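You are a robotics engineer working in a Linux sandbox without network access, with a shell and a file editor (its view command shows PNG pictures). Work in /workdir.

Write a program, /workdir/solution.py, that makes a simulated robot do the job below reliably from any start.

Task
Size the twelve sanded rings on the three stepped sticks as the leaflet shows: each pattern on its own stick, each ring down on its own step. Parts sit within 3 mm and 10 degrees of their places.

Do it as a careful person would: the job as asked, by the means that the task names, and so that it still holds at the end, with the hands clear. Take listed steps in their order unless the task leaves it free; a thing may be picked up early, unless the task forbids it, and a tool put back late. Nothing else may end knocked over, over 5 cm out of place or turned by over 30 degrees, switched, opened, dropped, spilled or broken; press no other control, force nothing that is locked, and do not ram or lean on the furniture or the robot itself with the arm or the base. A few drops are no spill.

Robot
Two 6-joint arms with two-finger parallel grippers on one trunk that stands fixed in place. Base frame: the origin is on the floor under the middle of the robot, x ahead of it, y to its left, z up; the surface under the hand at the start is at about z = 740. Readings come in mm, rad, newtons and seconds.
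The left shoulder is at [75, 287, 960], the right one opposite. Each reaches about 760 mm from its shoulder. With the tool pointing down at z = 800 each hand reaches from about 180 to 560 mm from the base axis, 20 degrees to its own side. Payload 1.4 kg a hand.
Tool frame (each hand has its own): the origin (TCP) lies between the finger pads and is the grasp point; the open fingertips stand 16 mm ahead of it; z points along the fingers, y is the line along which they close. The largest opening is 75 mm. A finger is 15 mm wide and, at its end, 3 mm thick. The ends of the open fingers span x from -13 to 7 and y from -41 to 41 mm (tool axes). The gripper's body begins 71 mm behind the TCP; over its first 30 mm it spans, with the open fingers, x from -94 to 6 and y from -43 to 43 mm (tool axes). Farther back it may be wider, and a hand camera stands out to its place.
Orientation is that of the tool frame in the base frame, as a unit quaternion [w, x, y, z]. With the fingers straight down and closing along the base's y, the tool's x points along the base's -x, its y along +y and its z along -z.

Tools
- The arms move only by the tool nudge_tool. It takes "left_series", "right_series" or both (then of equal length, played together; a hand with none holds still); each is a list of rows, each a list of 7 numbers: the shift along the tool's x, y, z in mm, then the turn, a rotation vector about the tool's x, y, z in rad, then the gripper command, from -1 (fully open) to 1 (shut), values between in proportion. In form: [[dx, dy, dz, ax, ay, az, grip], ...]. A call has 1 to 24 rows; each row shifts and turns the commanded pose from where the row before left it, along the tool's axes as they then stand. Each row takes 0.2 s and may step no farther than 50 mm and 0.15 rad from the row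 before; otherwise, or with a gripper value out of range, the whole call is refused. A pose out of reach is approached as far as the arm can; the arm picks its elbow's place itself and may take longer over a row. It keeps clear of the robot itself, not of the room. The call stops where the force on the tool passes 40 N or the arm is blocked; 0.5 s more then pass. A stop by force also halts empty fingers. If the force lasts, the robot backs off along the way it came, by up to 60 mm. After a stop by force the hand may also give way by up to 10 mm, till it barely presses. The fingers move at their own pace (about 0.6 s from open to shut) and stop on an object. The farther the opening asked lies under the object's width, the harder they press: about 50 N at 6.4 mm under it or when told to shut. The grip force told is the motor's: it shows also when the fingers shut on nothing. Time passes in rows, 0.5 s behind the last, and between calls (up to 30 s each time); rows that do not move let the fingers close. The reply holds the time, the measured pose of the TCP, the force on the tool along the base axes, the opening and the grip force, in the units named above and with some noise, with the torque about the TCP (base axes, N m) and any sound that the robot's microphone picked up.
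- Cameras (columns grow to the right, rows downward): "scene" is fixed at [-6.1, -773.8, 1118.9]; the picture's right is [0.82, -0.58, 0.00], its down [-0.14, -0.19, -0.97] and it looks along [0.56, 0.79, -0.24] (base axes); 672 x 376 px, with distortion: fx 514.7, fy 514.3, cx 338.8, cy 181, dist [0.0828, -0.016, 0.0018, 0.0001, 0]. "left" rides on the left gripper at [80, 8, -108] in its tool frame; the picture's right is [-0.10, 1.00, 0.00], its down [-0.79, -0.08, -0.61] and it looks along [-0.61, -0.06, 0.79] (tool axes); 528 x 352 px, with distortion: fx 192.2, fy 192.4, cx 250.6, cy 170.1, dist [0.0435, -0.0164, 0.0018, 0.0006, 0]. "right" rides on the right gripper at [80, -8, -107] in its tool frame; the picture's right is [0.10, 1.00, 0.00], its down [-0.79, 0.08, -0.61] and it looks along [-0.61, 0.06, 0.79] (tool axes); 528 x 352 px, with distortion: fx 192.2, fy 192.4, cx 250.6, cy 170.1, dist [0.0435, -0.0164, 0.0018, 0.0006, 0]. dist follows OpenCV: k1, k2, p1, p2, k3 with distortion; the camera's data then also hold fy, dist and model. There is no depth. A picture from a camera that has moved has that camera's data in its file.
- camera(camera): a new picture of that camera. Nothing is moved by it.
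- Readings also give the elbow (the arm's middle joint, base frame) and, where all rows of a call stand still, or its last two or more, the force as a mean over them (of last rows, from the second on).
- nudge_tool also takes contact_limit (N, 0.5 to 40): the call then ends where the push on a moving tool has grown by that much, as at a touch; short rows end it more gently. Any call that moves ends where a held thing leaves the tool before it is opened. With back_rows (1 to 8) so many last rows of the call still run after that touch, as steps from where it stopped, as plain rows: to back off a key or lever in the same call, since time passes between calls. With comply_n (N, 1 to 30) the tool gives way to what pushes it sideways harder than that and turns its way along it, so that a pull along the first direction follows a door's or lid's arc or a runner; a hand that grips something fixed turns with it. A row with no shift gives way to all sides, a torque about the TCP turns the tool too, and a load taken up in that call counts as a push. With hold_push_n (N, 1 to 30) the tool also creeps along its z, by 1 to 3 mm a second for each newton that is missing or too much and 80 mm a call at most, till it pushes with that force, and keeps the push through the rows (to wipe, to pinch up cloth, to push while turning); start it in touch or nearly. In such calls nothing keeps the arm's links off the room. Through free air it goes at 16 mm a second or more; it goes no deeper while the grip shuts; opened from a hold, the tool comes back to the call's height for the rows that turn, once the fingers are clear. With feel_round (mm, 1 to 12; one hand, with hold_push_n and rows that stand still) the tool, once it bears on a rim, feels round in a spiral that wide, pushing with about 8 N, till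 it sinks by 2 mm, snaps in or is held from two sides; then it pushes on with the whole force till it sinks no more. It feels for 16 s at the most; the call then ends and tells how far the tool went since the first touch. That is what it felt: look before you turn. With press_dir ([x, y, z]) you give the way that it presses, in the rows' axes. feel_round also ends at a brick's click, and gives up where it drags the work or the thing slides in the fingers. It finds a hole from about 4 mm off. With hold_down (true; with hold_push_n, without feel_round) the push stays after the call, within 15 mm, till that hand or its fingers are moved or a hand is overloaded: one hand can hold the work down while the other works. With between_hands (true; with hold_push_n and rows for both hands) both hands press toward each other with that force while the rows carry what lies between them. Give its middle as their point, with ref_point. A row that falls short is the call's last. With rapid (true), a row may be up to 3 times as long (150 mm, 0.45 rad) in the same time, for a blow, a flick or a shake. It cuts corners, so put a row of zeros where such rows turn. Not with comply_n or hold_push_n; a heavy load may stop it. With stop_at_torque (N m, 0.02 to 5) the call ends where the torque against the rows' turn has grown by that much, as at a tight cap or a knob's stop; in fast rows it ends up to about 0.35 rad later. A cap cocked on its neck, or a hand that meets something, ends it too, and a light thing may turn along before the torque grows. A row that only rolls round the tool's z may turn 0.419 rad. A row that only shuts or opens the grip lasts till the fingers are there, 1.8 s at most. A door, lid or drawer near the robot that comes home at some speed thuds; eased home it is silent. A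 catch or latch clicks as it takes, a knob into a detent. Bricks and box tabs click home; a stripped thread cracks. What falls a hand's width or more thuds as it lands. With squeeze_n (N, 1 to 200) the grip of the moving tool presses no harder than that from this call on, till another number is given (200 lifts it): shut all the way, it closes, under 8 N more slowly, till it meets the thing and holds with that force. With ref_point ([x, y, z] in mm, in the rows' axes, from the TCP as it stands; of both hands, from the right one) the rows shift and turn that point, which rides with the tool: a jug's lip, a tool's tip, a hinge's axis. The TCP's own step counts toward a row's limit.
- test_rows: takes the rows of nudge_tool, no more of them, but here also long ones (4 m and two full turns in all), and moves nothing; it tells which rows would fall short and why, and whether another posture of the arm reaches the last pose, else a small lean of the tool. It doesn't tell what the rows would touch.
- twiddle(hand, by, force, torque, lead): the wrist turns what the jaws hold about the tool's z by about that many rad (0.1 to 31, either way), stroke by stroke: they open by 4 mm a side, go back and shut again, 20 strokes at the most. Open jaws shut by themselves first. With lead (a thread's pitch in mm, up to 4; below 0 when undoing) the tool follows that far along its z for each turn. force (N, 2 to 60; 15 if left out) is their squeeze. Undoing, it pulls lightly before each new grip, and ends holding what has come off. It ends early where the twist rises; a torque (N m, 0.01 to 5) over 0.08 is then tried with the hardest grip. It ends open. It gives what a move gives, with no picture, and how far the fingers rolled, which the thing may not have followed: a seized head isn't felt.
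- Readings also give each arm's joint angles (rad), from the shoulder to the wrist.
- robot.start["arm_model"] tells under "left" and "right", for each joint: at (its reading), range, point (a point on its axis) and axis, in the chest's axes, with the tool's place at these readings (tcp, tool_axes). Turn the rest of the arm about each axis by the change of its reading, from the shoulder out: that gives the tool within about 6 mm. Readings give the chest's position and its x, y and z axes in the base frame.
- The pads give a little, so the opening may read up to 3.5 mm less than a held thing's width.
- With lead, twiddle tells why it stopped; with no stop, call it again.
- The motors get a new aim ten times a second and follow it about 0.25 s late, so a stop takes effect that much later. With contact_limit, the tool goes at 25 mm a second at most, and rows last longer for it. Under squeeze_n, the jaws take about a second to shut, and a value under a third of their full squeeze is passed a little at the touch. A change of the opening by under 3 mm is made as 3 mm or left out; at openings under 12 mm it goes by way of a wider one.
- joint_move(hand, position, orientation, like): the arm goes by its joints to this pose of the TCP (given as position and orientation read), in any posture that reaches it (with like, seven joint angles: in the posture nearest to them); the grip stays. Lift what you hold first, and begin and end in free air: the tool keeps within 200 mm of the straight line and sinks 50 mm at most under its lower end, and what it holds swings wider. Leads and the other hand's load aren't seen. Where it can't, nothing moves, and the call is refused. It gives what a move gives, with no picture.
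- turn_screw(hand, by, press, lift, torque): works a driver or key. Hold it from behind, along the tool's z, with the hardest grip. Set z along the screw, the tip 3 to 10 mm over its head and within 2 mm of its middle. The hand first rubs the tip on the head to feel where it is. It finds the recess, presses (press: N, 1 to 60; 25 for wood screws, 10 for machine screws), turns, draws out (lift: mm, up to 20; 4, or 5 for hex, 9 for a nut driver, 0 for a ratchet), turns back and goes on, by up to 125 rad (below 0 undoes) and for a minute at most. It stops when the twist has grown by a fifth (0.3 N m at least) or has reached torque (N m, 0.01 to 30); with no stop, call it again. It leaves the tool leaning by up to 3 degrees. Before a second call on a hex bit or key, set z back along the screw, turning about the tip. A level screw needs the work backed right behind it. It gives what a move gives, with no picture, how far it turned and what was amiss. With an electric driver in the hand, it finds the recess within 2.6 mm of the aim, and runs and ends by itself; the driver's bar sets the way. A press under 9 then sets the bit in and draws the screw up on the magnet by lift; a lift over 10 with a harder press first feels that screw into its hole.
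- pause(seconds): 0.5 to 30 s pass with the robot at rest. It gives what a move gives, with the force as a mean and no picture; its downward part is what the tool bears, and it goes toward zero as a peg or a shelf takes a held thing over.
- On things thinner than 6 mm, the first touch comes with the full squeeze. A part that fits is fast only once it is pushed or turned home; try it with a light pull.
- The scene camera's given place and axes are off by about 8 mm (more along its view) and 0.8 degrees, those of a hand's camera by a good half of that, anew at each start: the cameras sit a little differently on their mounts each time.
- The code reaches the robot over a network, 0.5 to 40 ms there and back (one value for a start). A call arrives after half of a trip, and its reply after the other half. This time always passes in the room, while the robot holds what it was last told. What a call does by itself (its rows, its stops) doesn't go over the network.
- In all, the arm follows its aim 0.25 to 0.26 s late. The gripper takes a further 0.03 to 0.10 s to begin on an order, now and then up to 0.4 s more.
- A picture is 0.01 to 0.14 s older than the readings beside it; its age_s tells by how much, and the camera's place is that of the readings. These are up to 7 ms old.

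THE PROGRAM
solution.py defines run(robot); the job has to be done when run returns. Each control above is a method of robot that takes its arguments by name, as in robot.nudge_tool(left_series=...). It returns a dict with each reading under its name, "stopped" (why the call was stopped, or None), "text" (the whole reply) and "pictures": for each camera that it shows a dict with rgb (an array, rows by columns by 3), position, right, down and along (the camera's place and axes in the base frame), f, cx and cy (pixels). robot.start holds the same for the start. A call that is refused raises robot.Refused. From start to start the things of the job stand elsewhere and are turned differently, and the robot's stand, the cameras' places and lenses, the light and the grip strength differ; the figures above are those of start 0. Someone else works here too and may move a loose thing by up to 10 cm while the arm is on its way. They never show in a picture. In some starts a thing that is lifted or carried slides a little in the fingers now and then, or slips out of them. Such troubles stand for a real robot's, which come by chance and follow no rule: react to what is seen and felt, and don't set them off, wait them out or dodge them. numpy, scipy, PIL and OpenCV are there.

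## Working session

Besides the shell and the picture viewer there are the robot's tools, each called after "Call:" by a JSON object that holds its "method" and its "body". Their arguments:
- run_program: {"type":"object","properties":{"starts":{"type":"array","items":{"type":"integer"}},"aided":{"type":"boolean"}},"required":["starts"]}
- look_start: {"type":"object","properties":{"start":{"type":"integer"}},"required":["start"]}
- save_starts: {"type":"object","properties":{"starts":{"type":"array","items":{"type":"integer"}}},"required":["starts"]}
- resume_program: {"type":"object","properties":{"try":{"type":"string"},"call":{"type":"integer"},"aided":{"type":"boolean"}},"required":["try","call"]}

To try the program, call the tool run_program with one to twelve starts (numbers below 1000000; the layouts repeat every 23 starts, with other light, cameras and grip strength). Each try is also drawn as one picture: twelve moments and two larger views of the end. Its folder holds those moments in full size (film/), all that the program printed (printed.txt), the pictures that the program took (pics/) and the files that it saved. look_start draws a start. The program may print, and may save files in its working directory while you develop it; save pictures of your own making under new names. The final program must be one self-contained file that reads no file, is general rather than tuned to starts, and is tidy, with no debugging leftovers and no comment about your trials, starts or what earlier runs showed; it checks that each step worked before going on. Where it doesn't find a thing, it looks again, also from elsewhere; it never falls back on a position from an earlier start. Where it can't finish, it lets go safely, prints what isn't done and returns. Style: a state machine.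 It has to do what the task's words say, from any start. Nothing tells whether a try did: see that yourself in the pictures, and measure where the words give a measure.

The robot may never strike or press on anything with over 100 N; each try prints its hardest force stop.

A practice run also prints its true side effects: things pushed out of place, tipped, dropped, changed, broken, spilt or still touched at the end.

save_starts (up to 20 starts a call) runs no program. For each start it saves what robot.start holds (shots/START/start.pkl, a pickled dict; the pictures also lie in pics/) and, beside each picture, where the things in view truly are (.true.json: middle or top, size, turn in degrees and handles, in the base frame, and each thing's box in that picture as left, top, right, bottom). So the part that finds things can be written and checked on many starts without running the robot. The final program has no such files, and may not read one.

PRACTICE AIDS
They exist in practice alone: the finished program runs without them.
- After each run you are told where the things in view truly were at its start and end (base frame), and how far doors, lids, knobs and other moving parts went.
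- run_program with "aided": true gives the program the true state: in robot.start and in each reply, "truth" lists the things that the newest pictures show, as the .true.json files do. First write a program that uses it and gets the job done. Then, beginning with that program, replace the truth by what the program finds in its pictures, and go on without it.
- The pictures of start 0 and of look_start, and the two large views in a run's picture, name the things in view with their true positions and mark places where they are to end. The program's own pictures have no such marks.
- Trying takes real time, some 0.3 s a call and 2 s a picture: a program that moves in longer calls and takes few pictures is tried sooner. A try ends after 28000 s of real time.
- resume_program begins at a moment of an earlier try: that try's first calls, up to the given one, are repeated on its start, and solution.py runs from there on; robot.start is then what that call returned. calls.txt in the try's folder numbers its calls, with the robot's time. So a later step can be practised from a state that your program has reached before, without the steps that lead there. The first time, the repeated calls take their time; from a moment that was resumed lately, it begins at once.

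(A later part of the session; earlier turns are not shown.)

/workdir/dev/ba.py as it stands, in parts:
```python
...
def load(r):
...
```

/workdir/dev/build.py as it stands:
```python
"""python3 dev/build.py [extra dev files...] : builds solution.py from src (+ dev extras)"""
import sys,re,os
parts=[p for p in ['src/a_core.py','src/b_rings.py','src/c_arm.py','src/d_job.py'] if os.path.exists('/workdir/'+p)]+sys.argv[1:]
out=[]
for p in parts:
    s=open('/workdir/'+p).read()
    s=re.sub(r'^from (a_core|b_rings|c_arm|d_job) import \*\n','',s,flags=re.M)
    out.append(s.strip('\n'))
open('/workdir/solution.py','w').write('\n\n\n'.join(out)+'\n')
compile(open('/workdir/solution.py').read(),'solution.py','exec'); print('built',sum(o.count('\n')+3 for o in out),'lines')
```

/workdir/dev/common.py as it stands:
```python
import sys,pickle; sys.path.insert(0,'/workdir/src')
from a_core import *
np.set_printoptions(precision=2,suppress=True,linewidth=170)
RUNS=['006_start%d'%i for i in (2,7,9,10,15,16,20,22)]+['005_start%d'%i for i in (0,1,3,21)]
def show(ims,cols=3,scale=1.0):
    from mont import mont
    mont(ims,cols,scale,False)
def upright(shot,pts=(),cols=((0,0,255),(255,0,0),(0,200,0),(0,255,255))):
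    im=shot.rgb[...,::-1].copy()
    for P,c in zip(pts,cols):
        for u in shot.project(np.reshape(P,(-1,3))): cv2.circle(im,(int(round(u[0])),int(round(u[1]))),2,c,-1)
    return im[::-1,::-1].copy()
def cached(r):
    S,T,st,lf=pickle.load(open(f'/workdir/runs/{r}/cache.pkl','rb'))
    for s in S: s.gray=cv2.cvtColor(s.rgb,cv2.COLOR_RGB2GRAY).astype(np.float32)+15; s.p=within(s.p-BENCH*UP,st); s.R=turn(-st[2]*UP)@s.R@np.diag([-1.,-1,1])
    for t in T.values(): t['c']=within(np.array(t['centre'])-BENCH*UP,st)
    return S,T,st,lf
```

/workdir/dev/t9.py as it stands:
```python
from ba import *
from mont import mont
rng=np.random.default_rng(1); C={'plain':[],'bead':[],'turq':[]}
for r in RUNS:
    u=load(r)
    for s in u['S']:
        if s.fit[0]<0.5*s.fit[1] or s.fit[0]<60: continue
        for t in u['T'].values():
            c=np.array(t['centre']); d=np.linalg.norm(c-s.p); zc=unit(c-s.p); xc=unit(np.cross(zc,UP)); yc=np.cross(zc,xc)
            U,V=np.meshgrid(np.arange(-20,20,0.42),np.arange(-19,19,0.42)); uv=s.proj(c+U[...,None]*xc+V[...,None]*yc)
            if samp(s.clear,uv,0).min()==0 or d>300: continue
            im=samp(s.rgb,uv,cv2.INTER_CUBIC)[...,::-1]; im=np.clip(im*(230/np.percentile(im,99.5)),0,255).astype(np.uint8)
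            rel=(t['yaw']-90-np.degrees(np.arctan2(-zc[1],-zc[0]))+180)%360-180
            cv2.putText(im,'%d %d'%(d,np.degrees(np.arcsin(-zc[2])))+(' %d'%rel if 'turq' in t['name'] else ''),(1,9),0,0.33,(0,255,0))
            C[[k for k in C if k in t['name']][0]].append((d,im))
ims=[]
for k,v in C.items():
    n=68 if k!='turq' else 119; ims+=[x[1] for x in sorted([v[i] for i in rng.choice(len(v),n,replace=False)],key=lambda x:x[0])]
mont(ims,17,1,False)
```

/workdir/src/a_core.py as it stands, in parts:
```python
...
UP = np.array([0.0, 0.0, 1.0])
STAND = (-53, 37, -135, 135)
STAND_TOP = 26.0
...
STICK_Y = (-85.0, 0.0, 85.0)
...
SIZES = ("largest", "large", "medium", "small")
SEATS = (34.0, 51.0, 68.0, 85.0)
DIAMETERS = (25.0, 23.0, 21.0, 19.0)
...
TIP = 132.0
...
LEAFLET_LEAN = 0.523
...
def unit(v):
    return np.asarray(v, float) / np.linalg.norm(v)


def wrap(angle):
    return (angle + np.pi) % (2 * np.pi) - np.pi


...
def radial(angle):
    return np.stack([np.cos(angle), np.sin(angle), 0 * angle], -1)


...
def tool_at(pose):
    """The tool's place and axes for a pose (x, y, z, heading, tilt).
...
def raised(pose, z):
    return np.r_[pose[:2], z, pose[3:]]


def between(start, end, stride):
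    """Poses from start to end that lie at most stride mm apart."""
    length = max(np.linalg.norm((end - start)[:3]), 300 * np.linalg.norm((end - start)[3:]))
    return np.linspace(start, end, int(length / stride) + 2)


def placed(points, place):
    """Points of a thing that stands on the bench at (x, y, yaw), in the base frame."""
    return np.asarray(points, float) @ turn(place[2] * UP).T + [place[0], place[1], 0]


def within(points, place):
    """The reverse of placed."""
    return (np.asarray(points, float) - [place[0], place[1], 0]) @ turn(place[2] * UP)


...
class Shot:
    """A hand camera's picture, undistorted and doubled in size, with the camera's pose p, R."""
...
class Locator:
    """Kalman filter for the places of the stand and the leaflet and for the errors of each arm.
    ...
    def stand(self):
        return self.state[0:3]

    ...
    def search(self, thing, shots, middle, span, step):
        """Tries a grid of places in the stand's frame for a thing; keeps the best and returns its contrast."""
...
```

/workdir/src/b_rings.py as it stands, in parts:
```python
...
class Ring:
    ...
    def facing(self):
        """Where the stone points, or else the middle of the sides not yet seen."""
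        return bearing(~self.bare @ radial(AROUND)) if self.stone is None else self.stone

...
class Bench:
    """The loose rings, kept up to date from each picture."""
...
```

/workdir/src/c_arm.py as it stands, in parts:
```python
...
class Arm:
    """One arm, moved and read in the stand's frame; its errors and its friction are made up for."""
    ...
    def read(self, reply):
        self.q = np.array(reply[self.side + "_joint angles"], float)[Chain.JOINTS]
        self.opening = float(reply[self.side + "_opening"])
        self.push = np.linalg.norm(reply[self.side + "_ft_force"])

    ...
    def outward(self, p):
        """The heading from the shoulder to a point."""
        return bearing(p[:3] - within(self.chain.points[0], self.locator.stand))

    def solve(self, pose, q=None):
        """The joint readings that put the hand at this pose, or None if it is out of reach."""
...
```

View /workdir/v/leaf.png

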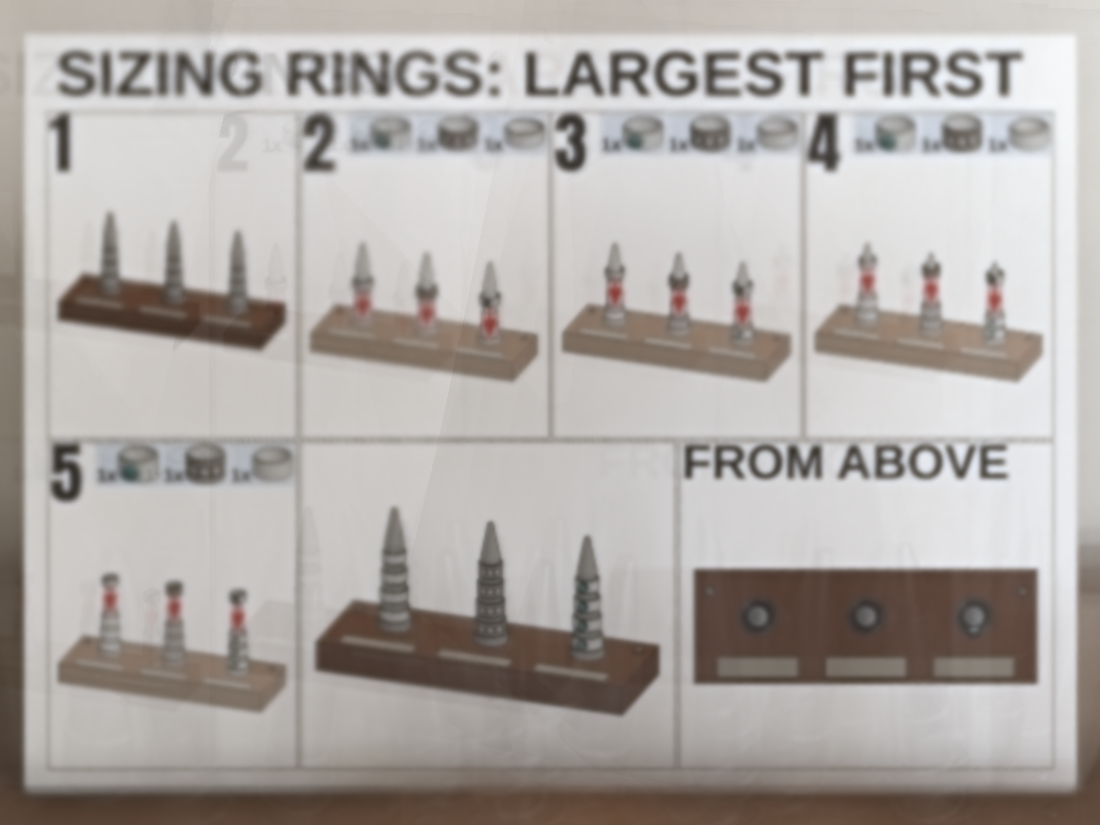

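View /workdir/v/stick.png

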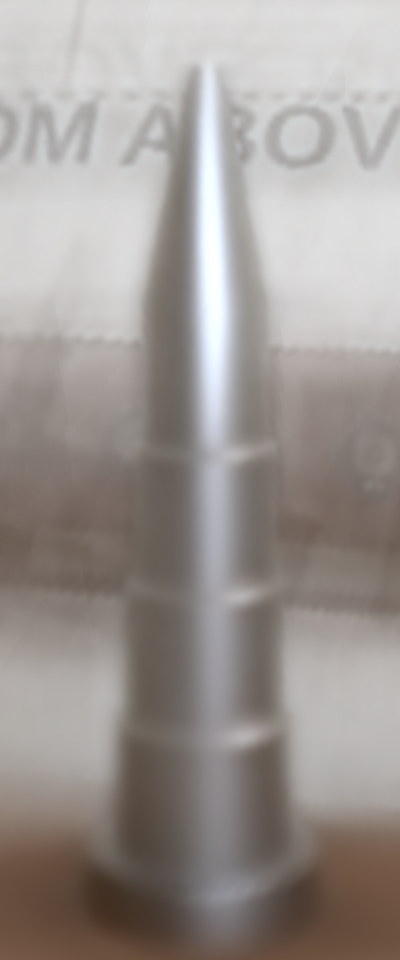

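View /workdir/v/top.png

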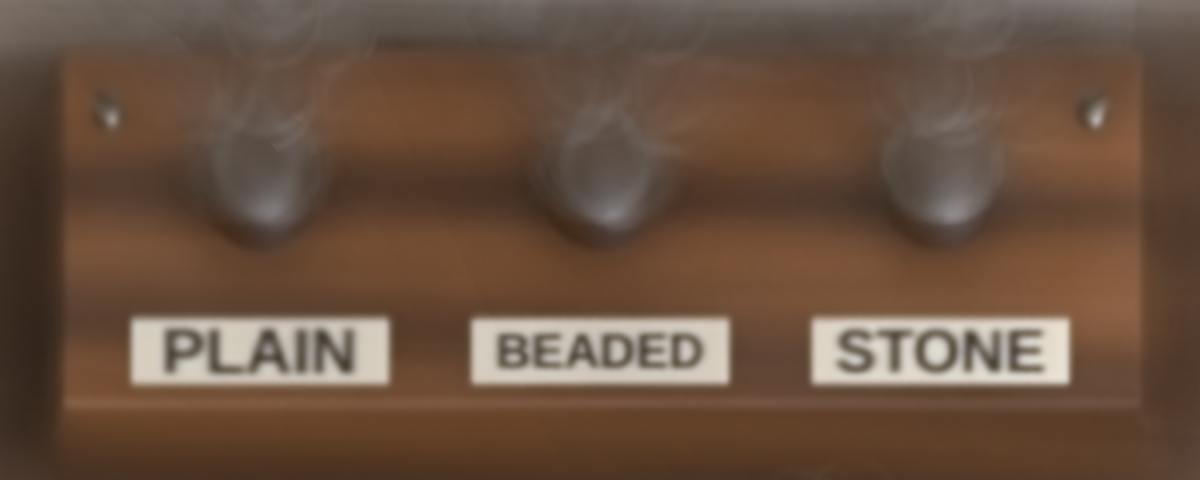

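```bash
cd /workdir; cat dev/x2.py | head -50; python3 - <<'E'
import json,glob,numpy as np
from collections import defaultdict
N=defaultdict(list)
for s in range(23):
    T={}
    for f in glob.glob(f'/workdir/shots/{s}/pics/*.true.json'):
        d=json.load(open(f))
        for t in (d if isinstance(d,list) else d.get('things',d)): T[t['name']]=t
    for n,t in T.items():
        if 'band' not in n and 'turq' not in n: N[n].append(t['centre']+t['size'])
for n,v in N.items(): print(n,len(v),np.min(v,0),np.max(v,0)[:3])
E
```

```text
def experiment(r,say):
    d=np.radians; lo=Locator(); lo.state[:3]=0; Arm.LEARN=0.15 if r.start['left_position'][1]>400 else 0
    A={h:Arm(r,h,lo) for h in ('left','right')}; rng=np.random.default_rng(int(r.start['left_position'][0]*1000)); out=[]
    def go(a,p,R,opening=None,stride=30,**k): return a.follow(a.line(np.array(p,float),R,stride),opening,**k)
    for a in A.values(): go(a,[280,380*a.sign,260],attitude(0,d(10)))
    for a in A.values():
        for i in range(24):
            var=(i//2)%4; far=i%2
            while True:
                rad=rng.uniform(610,650) if far else rng.uniform(300,560); ang=-a.sign*rng.uniform(0.7,0.95) if far else -a.sign*rng.uniform(0,0.9)
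                p=a.chain.points[0]*[1,1,0]+rad*radial(np.array(ang))+UP*(150 if far else 90); R=attitude(ang+(0 if far else rng.uniform(-.6,.6)),d(45 if far else 40))
                if 330<p[0]<540 and a.solve(p+UP*25+6*radial(np.array(ang)),R) is not None and (far or p[0]<480): break
            go(a,p+UP*(25 if far else 130),R)
            if not far: go(a,p+UP*35,R,rest=2)
            p=p+rng.normal(0,1.2,3); go(a,p+UP*9,R,stride=10); E=[]
            a.TURN_WEIGHT,a.DAMP,a.REVERSE,rest=[(100,40.,400,3),(100,60.,1000,1),(100,60.,1000,3),(60,100.,600,3)][var]
            E.append(a.pose()[0]-p-UP*9); go(a,p,R,stride=6,rest=rest)
            for k in range(5):
                E.append(a.pose()[0]-p)
                if k<4: a.follow([a.solve(p,R,a.q) if var==0 else a.toward(p,R)],rest=rest)
            out.append((var,far,np.array(E),np.linalg.norm(turn_of(a.pose()[1]@R.T)))); go(a,p+UP*(25 if far else 130),R)
        say(a.friction*1e3); go(a,[280,380*a.sign,260],attitude(0,d(10)))
    pickle.dump(out,open('out.pkl','wb'))
emery drum 14 [ 462. -495.  774.   53.   53.   20.] [ 512. -345.  774.]
brass thumb nut 10 [ 557. -468.  748.   23.   23.   16.] [ 607. -260.  748.]
steel flange 11 [ 462. -555.  765.   33.   33.   10.] [ 462. -405.  765.]
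hard felt wheel 6 [ 462. -620.  772.   47.   47.   14.] [ 462. -520.  772.]
black capacitor 5 [ 557. -480.  756.   40.   26.   32.] [ 557. -430.  756.]
```

```bash
cd /workdir; cat > src/d_plan.py <<'E'
from b_rings import *
from c_arm import *


# ------------------------------------------------------------------------------------ planning

DEG = np.pi / 180
ABOVE = TIP + 12
Plan = namedtuple("Plan", "arm ring pick drop opening")


@cache
def hand_points(opening):
    """Points on the fingers, the gripper's body and its camera, in the tool's axes."""
    finger = [(x, opening / 2 + part * np.interp(-z, (-16, 12, 50), (3, 7.5, 23)), z)
              for z in range(16, -71, -7) for x in np.linspace(0.89 * z - 19, 6.3, (42 - z) // 8) for part in (0, 1)]
    body = list(product(range(-94, 7, 20), (14, 43), range(-71, -200, -20)))
    camera = [(88, 8, -118) + 19 * unit(v) for v in product((-1, 0, 1), repeat=3) if any(v)]
    half = np.array(finger + body + camera)
    return np.vstack([half, half * [1, -1, 1]])


def backed(pose, distance, rise=0):
    return np.r_[pose[:3] - distance * radial(pose[3]) + rise * UP, pose[3:]]


def eye_of(arm, pose):
    p, R = tool_at(pose)
    return p + R @ arm.mount[0]


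def aiming(arm, pick):
    """The pose over a ring from which the camera sees it well."""
    return backed(pick, 0, max(32, 87 + pick[2] - eye_of(arm, pick)[2]))


class Planner:
    """Finds poses and routes that the arms can reach and that touch nothing."""

    def __init__(self, locator, bench, arms):
        self.locator, self.bench, self.arms = locator, bench, arms
        self.entries = cache(self.entries)

    def from_base(self, x, y, z, heading=0, tilt=10 * DEG):
        return np.r_[within([x, y, z], self.locator.stand), heading - self.locator.stand[2], tilt]

    def clear(self, pose, opening, margin, ring=None, stick=None):
        """Whether the hand keeps the margin from everything but the given ring or stick.

        Beside the work area, where other things may stand, it has to stay high.
        """
        p, R = tool_at(pose)
        points = p + hand_points(round(opening)) @ R.T
        x, y, z = points.T
        z = np.clip(pose[2], z - margin, z)
        base = placed(points, self.locator.stand)
        behind, beside, _ = within(base, self.locator.leaflet).T
        posts = np.array([(0, at, 12, TIP) for at in STICK_Y if at != stick]
                         + [(*other.spot[:2], other.radius + 2, other.spot[2] + 13)
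                            for other in self.bench.rings if other is not ring]).T[..., None]
        return not (np.any((np.hypot(x - posts[0], y - posts[1]) < posts[2] + margin) & (z < posts[3]))
                    or np.any((x > STAND[0] - margin) & (x < STAND[1] + margin)
                              & (np.abs(y) < STAND[3] + margin) & (z < STAND_TOP))
                    or np.any((np.abs(beside) < 215 + margin) & (behind + margin > z * np.tan(LEAFLET_LEAN)))
                    or np.any((np.abs(y) > 385 - margin) & (z < 75))
                    or np.abs(y).max() > 495 or base[:, 0].min() < 165)

    def reaches(self, arm, pose):
        """The joint readings for a pose that leaves some reach to spare and keeps off the other arm."""
        if placed(pose[:3], self.locator.stand)[1] * arm.sign < -190:
            return None
        return arm.solve(np.r_[pose[:3] + 4 * radial(arm.outward(pose)), pose[3:]])

    def workable(self, arm, pose, opening, margin, ring):
        return (self.clear(pose, opening, margin, ring)
                and all(self.reaches(arm, each) is not None for each in (pose, aiming(arm, pose))))

    def route(self, arm, goal, opening):
        """The lowest clear way from where the hand is: up, across and down."""
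        start = arm.pose()
        detour = self.from_base(430, 200 * arm.sign, 160)
        for height, via in [(height, []) for height in (28, 50, 90, 160)] + [(160, [detour])]:
            way = [raised(start, max(start[2], height)), *via, raised(goal, max(goal[2], height))]
            if all(self.clear(pose, opening, 10) for a, b in zip(way, way[1:]) for pose in between(a, b, 15)):
                break
        return way + [goal]

    def view(self, spot, swing):
        """An arm and a pose that look down on a spot, from a side that differs by swing; or None."""
        for tilt, arm in product(np.arange(5, 46, 10) * DEG, self.arms):
            if placed(spot, self.locator.stand)[1] * arm.sign > -40:
                pose = np.r_[0, 0, 0, arm.outward(spot) + swing, tilt]
                pose[:3] = spot - (90 + 110 * tilt) * radial(pose[3]) + 175 * UP - eye_of(arm, pose)
                if self.clear(pose, 75, 15) and self.reaches(arm, pose) is not None:
                    return arm, pose
        return None

    def entries(self, pattern):
        """The ways in which a hand can go down a stick, as (cost, arm, heading, tilt), best first."""
        found, foot = [], np.array([0, STICK_Y[pattern], SEATS[0]])
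        for arm, swing, tilt in product(self.arms, range(-50, 51, 5), (40, 45, 50, 55)):
            pose = np.r_[foot, arm.outward(foot) + swing * DEG, tilt * DEG]
            if abs(pose[3]) < 45 * DEG and self.clear(pose, 40, 5, stick=foot[1]):
                q = self.reaches(arm, raised(pose, ABOVE))
                if q is not None:
                    found.append((0.4 * abs(swing) + 1.5 * (tilt - 40) + 80 * max(1 - q[2], 0), arm, *pose[3:]))
        return sorted(found, key=lambda entry: entry[0])

    @staticmethod
    def strain(arm, pose):
        """How awkward a pose on the bench is for an arm."""
        return 0.4 * abs(pose[3] - arm.outward(pose)) / DEG + 5 * max(pose[4] / DEG - 45, 0)

    def threadings(self, ring, slot):
        """Ways to take a ring straight to its step, a stone toward the labels, as (cost, arm, pick, drop)."""
        pattern, size = slot
        if pattern == 0 and ring.stone is None:
            return
        for cost, arm, heading, tilt in self.entries(pattern):
            drop = np.array([0, STICK_Y[pattern], SEATS[size], heading, tilt])
            headings = ([heading + wrap(ring.stone - np.pi)] if pattern == 0
                        else arm.outward(ring.spot) + np.arange(-90, 91, 15) * DEG)
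            for pick in (np.r_[ring.spot, h, tilt + lean * DEG] for h in headings for lean in (0, -5, 5)):
                if pick[4] < 51 * DEG and abs(pick[3] - arm.outward(pick)) < 100 * DEG:
                    yield cost + self.strain(arm, pick) + 4 * abs(pick[4] - tilt) / DEG, arm, pick, drop

    def free_spots(self, ring):
        """Places between the arms with room for a ring, best first."""
        spots = np.array([self.from_base(x, y, 0)[:3] for x in range(360, 521, 20) for y in range(-140, 141, 20)])
        others = np.array([other.spot for other in self.bench.rings if other is not ring] + [np.zeros(3)])
        room = np.linalg.norm(spots[:, None] - others, axis=2).min(1)
        cost = np.linalg.norm(spots - self.from_base(420, 0, 0)[:3], axis=1) + 8 * np.maximum(65 - room, 0)
        best = []
        for spot in spots[np.argsort(cost)]:
            if all(np.linalg.norm(spot - other) > 50 for other in best):
                best.append(spot)
        return best[:3]

    def shifts(self, ring, slot):
        """Ways to set a ring down between the arms, a stone turned toward the robot, as (cost, arm, pick, drop)."""
        swings, stone = np.arange(-105, 106, 15) * DEG, ring.facing() if slot[0] == 0 else None
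        _, taker, entry, _ = self.entries(slot[0])[0]
        for (rank, spot), arm in product(enumerate(self.free_spots(ring)), self.arms):
            ideal, ends = np.pi + taker.outward(spot) - entry, arm.outward(spot) + swings
            for start in arm.outward(ring.spot) + swings:
                off = 0 if stone is None else abs(wrap(stone - start))
                pinched = 200 * (35 * DEG < off < 130 * DEG)
                for end, tilt in product(ends, np.array([20, 30, 40, 45, 50]) * DEG):
                    pick, drop = np.r_[ring.spot, start, tilt], np.r_[spot, end, tilt]
                    wrong = 0 if stone is None else max(abs(wrap(stone + end - start - ideal)) / DEG - 20, 0)
                    yield (self.strain(arm, pick) + self.strain(arm, drop) + 0.5 * abs(tilt / DEG - 30)
                           + wrong + pinched + 20 * rank), arm, pick, drop

    def plan(self, ring, slot, at_hand):
        """The best way to bring a ring on, or None; a pick that the hand is set for is preferred."""
        def ranked(ways):
            return sorted(ways, key=lambda way: way[0] - 40 * at_hand(*way[1:3]))

        @cache
        def workable(arm, pose, gap):
            return self.workable(arm, np.array(pose), DIAMETERS[slot[1]] + gap, gap / 2 - 1, ring)

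        if not self.entries(slot[0]):
            return None
        threadings, shifts = cache(lambda: ranked(self.threadings(ring, slot))), cache(lambda: ranked(self.shifts(ring, slot)))
        for gap, ways in product((15, 9), (threadings, shifts)):
            for _, arm, pick, drop in ways():
                if (all(abs(pick[3] - heading) > 20 * DEG for heading in ring.shunned)
                        and workable(arm, tuple(pick), gap) and (drop[2] > 0 or workable(arm, tuple(drop), gap))):
                    return Plan(arm, ring, pick, drop, DIAMETERS[slot[1]] + gap)
        return None

    def way_down(self, arm, ring):
        """A pose at which the arm can set down the ring that it holds, or None."""
        tilt = min(arm.pose()[4], 48 * DEG)
        drops = [np.r_[spot, arm.outward(spot) + swing * DEG, tilt]
                 for swing in (0, -30, 30, -60, 60) for spot in self.free_spots(ring)]
        return next((drop for drop in drops if self.workable(arm, drop, 40, 5, ring)), None)
E
cat > dev/p1.py <<'E'
"""offline planner check on the 23 layouts with true ring places"""
from common import *
from d_plan import *
import json,glob,time
PN=('turquoise ring','beaded band','plain band')
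class FR:
    def __init__(s,start): s.start=start
class R0(Ring):
    def __init__(s,t,st,k):
        s.spot=(np.array(t['centre'])-st)*[1,1,0]; s.radius=DIAMETERS[k]/2; s.shunned=[]; s.stone=wrap(np.radians(t['yaw']-90)) if 'turq' in t['name'] else None
STANDS=pickle.load(open('/workdir/dev/stands.pkl','rb'))
def layout(n):
    T={}
    for f in glob.glob(f'/workdir/shots/{n}/pics/*.true.json'):
        d=json.load(open(f))
        for t in (d if isinstance(d,list) else d.get('things',d)): T[t['name']]=t
    return T
for n in map(int,sys.argv[1:]) if sys.argv[1:] else range(23):
    T=layout(n); fr=FR(pickle.load(open(f'/workdir/shots/{n}/start.pkl','rb'))); lo=Locator(); st=np.r_[STANDS[n],740.]
    lo.state[:6]=st[0],st[1],0,st[0]+55,st[1],0; B=Bench(); arms=[Arm(fr,h,lo) for h in ('right','left')]; P=Planner(lo,B,arms)
    R={(p,k):R0(T[SIZES[k]+' '+PN[p]],st,k) for k in range(4) for p in range(3) if SIZES[k]+' '+PN[p] in T}; B.rings=list(R.values()); t0=time.time(); out=[]
    nv=sum(P.view(np.array([x,y,0.]),0) is None for x,y in [*product((-290,-180,-70),(-260,-80,80,260)),(30,-250),(30,250)])
    for slot,r in R.items():
        s=''
        for i in range(4):
            pl=P.plan(r,slot,lambda a,p:0)
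            if pl is None: s+='NONE'; break
            s+='%s%.0f%s'%(pl.arm.side[0],pl.pick[4]/DEG,'!' if pl.opening<DIAMETERS[slot[1]]+12 else '')
            if pl.drop[2]>0: s+='/%.0f'%(pl.drop[4]/DEG) if abs(pl.drop[4]-pl.pick[4])>.01 else ''; break
            s+='>'; r.spot=pl.drop[:3]; r.stone=None if r.stone is None else wrap(r.stone+pl.drop[3]-pl.pick[3])
        B.rings.remove(r); out.append(s)
    print(n,st[:2].astype(int),nv,'%.0fs'%(time.time()-t0),' '.join(out))
E
grep -n "stand" dev/geo.py dev/k6.py dev/t9.py 2>/dev/null | head -5; python3 - <<'E'
import json,glob,numpy as np
for s in range(23):
    T={}
    for f in glob.glob(f'/workdir/shots/{s}/pics/*.true.json'):
        d=json.load(open(f))
        for t in (d if isinstance(d,list) else d.get('things',d)): T[t['name']]=t
    print(s,sum('band' in n or 'turq' in n for n in T),[(n[:5],t['centre'][:2]) for n,t in T.items() if 'band' not in n and 'turq' not in n][:2],end=' | ')
E
```

```text
0 12 [] | 1 12 [] | 2 12 [('emery', [462.0, -495.0]), ('brass', [557.0, -468.0])] | 3 12 [('emery', [462.0, -445.0]), ('steel', [462.0, -505.0])] | 4 12 [] | 5 12 [] | 6 12 [('emery', [462.0, -445.0]), ('steel', [462.0, -505.0])] | 7 12 [('emery', [462.0, -395.0]), ('steel', [462.0, -455.0])] | 8 12 [] | 9 12 [('emery', [462.0, -395.0]), ('steel', [462.0, -455.0])] | 10 12 [] | 11 12 [('emery', [462.0, -445.0]), ('brass', [557.0, -418.0])] | 12 12 [] | 13 12 [] | 14 12 [('emery', [462.0, -445.0]), ('hard ', [462.0, -570.0])] | 15 12 [('emery', [462.0, -495.0]), ('brass', [557.0, -468.0])] | 16 12 [('emery', [462.0, -495.0]), ('brass', [557.0, -468.0])] | 17 12 [('emery', [462.0, -495.0]), ('steel', [462.0, -555.0])] | 18 12 [] | 19 12 [('emery', [462.0, -445.0]), ('steel', [462.0, -505.0])] | 20 12 [('emery', [462.0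, -495.0]), ('brass', [557.0, -410.0])] | 21 12 [('emery', [462.0, -345.0]), ('steel', [462.0, -405.0])] | 22 12 [('emery', [512.0, -395.0]), ('brass', [607.0, -310.0])] | 
```

```bash
cd /workdir; cat > dev/p0.py <<'E'
from common import *
from c_arm import *
out={}
for n in range(23):
    S=pickle.load(open(f'/workdir/shots/{n}/start.pkl','rb')); lo=Locator(); lo.state[:3]=0
    sh=[Shot(S['pictures'][h]) for h in ('left','right')]
    c=lo.search(0,sh,(650,10),(80,120),6); x,y=lo.stand[:2]
    out[n]=(min((625,675),key=lambda v:abs(v-x)),min((-60,-10,40,90),key=lambda v:abs(v-y))); print(n,out[n],'%.2f %d %d'%(c,x,y),end=' | ')
pickle.dump(out,open('/workdir/dev/stands.pkl','wb'))
E
cd dev; time python3 p0.py; time python3 p1.py 0 1 2 22
```

```text
0 (625, -10) 0.33 618 10 | 1 (675, 90) 0.26 678 94 | 2 (625, -60) 0.27 630 -62 | 3 (625, -10) 0.37 618 -26 | 4 (625, -10) 0.32 636 -8 | 5 (625, -10) 0.22 606 10 | 6 (625, -60) 0.20 642 -62 | 7 (625, 40) 0.28 576 34 | 8 (625, -10) 0.26 618 -26 | 9 (625, 40) 0.32 630 34 | 10 (625, -10) 0.34 624 -2 | 11 (625, -10) 0.40 612 -26 | 12 (625, -60) 0.35 624 -38 | 13 (625, -10) 0.28 618 -14 | 14 (625, -10) 0.38 630 -8 | 15 (625, -60) 0.22 624 -62 | 16 (625, -60) 0.33 612 -68 | 17 (625, -60) 0.28 642 -68 | 18 (625, -10) 0.30 618 -32 | 19 (625, -10) 0.43 624 -14 | 20 (625, -60) 0.20 618 -68 | 21 (675, 90) 0.25 654 76 | 22 (675, 40) 0.19 678 16 | 0 [625 -10] 0 2s r30>r40 r45 l45 r45 r45 l45 r40 r45 l45 r45 r45 l45
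1 [675  90] 0 3s l50/55 r30>l45 l45 l50/55 l45 l45 r50/55 l45 l45 l50/55 l45 l45
2 [625 -60] 0 2s r40 r45 l45 l30>r40 r45 l45 r40 r45 r45/50 l30>r40 r45 l45
22 [675  40] 0 3s r45/50 l45/50 l45 r45/50 l45/50 r30>l45 r45/50 l45/50 l45 l30>r45/50 r30>l45/50 l45
real	0m12.576s
user	0m10.322s
sys	0m2.417s

real	0m10.317s
user	0m10.186s
sys	0m0.077s
```

```bash
cd /workdir; python3 - <<'E'
import pickle
S=pickle.load(open('dev/stands.pkl','rb')); S[6]=(625,-10); pickle.dump(S,open('dev/stands.pkl','wb'))
s=open('dev/build.py').read()
s=s.replace("'src/d_job.py']","'src/d_plan.py','src/e_job.py']").replace("(a_core|b_rings|c_arm|d_job)","(a_core|b_rings|c_arm|d_plan|e_job)")
open('dev/build.py','w').write(s)
E
cd dev; time python3 p1.py
```

```text
0 [625 -10] 0 2s r30>r40 r45 l45 r45 r45 l45 r40 r45 l45 r45 r45 l45
1 [675  90] 0 3s l50/55 r30>l45 l45 l50/55 l45 l45 r50/55 l45 l45 l50/55 l45 l45
2 [625 -60] 0 3s r40 r45 l45 l30>r40 r45 l45 r40 r45 r45/50 l30>r40 r45 l45
3 [625 -10] 0 2s r40 l45 l45 r45 r45 l45 r40 r45 r50/55 r40 r45 l45
4 [625 -10] 0 3s r30>r40 NONE l45 r30>r40 r45 NONE r30>r40 r45 l45 r40 r45 l45
5 [625 -10] 0 2s r40 r45 l45 r40 r45 l45 l50/55 r45 l45 r20>r40 r45 l45
6 [625 -10] 0 2s r40 r45 l45 r45/50 r45 l45 r30>r40 r45 r50/55 l40>r40 r45 l45
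7 [625  40] 0 2s r45 l45 l40 l45/50 r45/50 l40 r30>r45 l45 l40 l30>r45 l45 l40
8 [625 -10] 0 3s r40>r40 r45 l40 l45!>r40 r45 l45 r40 r45 l45 l30>r40 r45 l45
9 [625  40] 0 2s r30>r45 l45 l40 l45/50 r45/50 l40 r45 l45 l40 r45 l45 l40
10 [625 -10] 0 3s r40 r45 l45 l40>r40 r45 r50/55 r40 r45 r50/55 l30>r40 l45 l45
11 [625 -10] 0 2s r40 r45 l45 r40 r45 r50/55 r40 l45 l45 l30>r40 r45 l45
12 [625 -60] 0 2s r40 r45 l45 r40 r45 l45 r40 r45 l45 r40 r45 l45
13 [625 -10] 0 2s r40 r45 l45 r40 r45 l45 r40 r45 l40 r40 l45 l40
14 [625 -10] 0 3s r30>r40 r45 l45 l30>r40 r45 l45 l50/55 l45 l45 r40 r45 l40
15 [625 -60] 0 2s r40 l45/50 l45 r20>r40 r45 r45/50 r40 r45 l45 r40 r45 r45/50
16 [625 -60] 0 3s l30>r40 r45 l45 r40 r45 r45/50 r40 r45 r45/50 l30>r40 r45 l45
17 [625 -60] 0 3s r30>r40 r45 l45 l20>r40 r45 l45 l30>r40 r45 l45 r40 r45 l45
18 [625 -10] 0 2s r20>r40 r45 l45 r30>r40 r45 l45 r40 r45 l45 r45 l45 l45
19 [625 -10] 0 2s r40 r45 l45 r40 r45 l45 r30>r40 l45 l45 l30>r40 r45 l45
20 [625 -60] 0 3s r30>r40 l45/50 l45 r40 r45 l45 r40 r45 l45 l30>r40 r45 l45
21 [675  90] 0 4s r40>l50/55 l45 l45 l30>r50/55 l45 l45 l30>r50/55 l45 r50>l45 l50/55 l45 l45
22 [675  40] 0 3s r45/50 l45/50 l45 r45/50 l45/50 r30>l45 r45/50 l45/50 l45 l30>r45/50 r30>l45/50 l45
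real	1m0.247s
user	0m56.683s
sys	0m0.406s
```

```bash
cd /workdir/dev; cat > p2.py <<'E'
import sys; sys.argv=sys.argv[:1]+['4']
exec(open('p1.py').read())
for (p,k),r in R.items(): print(PATTERNS[p],k,r.spot[:2],end='; ')
print()
for n in range(23):
    st=STANDS[n]
    for nm,t in layout(n).items():
        c=np.array(t['centre'][:2])-st
        if ('band' in nm or 'turq' in nm) and (c[0]>-75 and abs(c[1])<165 or min(np.hypot(*(np.array(t['centre'][:2])-[60,s*300])) for s in (1,-1))>610): print(n,nm,c,t['centre'],end=' | ')
E
python3 p2.py
```

```text
4 [625 -10] 0 3s r30>r40 NONE l45 r30>r40 r45 NONE r30>r40 r45 l45 r40 r45 l45
stone 0 [-205.   30.]; beaded 0 [-74. 373.]; plain 0 [-150.  186.]; stone 1 [-205.   30.]; beaded 1 [-118. -145.]; plain 1 [  55. -195.]; stone 2 [-205.   30.]; beaded 2 [-335.   76.]; plain 2 [-251.  -27.]; stone 3 [-251.   98.]; beaded 3 [-121.    9.]; plain 3 [-220. -176.]; 
0 large turquoise ring [-72. -53.] [553.0, -63.0, 746.0] | 2 small beaded band [-73.  46.] [552.0, -14.0, 747.0] | 3 large turquoise ring [  39. -189.] [664.0, -199.0, 745.0] | 4 large plain band [  55. -195.] [680.0, -205.0, 745.0] | 8 large turquoise ring [-41. 150.] [584.0, 140.0, 745.0] | 14 large beaded band [-74.  13.] [551.0, 3.0, 747.0] | 19 large beaded band [-72. -66.] [553.0, -76.0, 747.0] | 21 medium plain band [  26. -178.] [701.0, -88.0, 745.0] | 
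```

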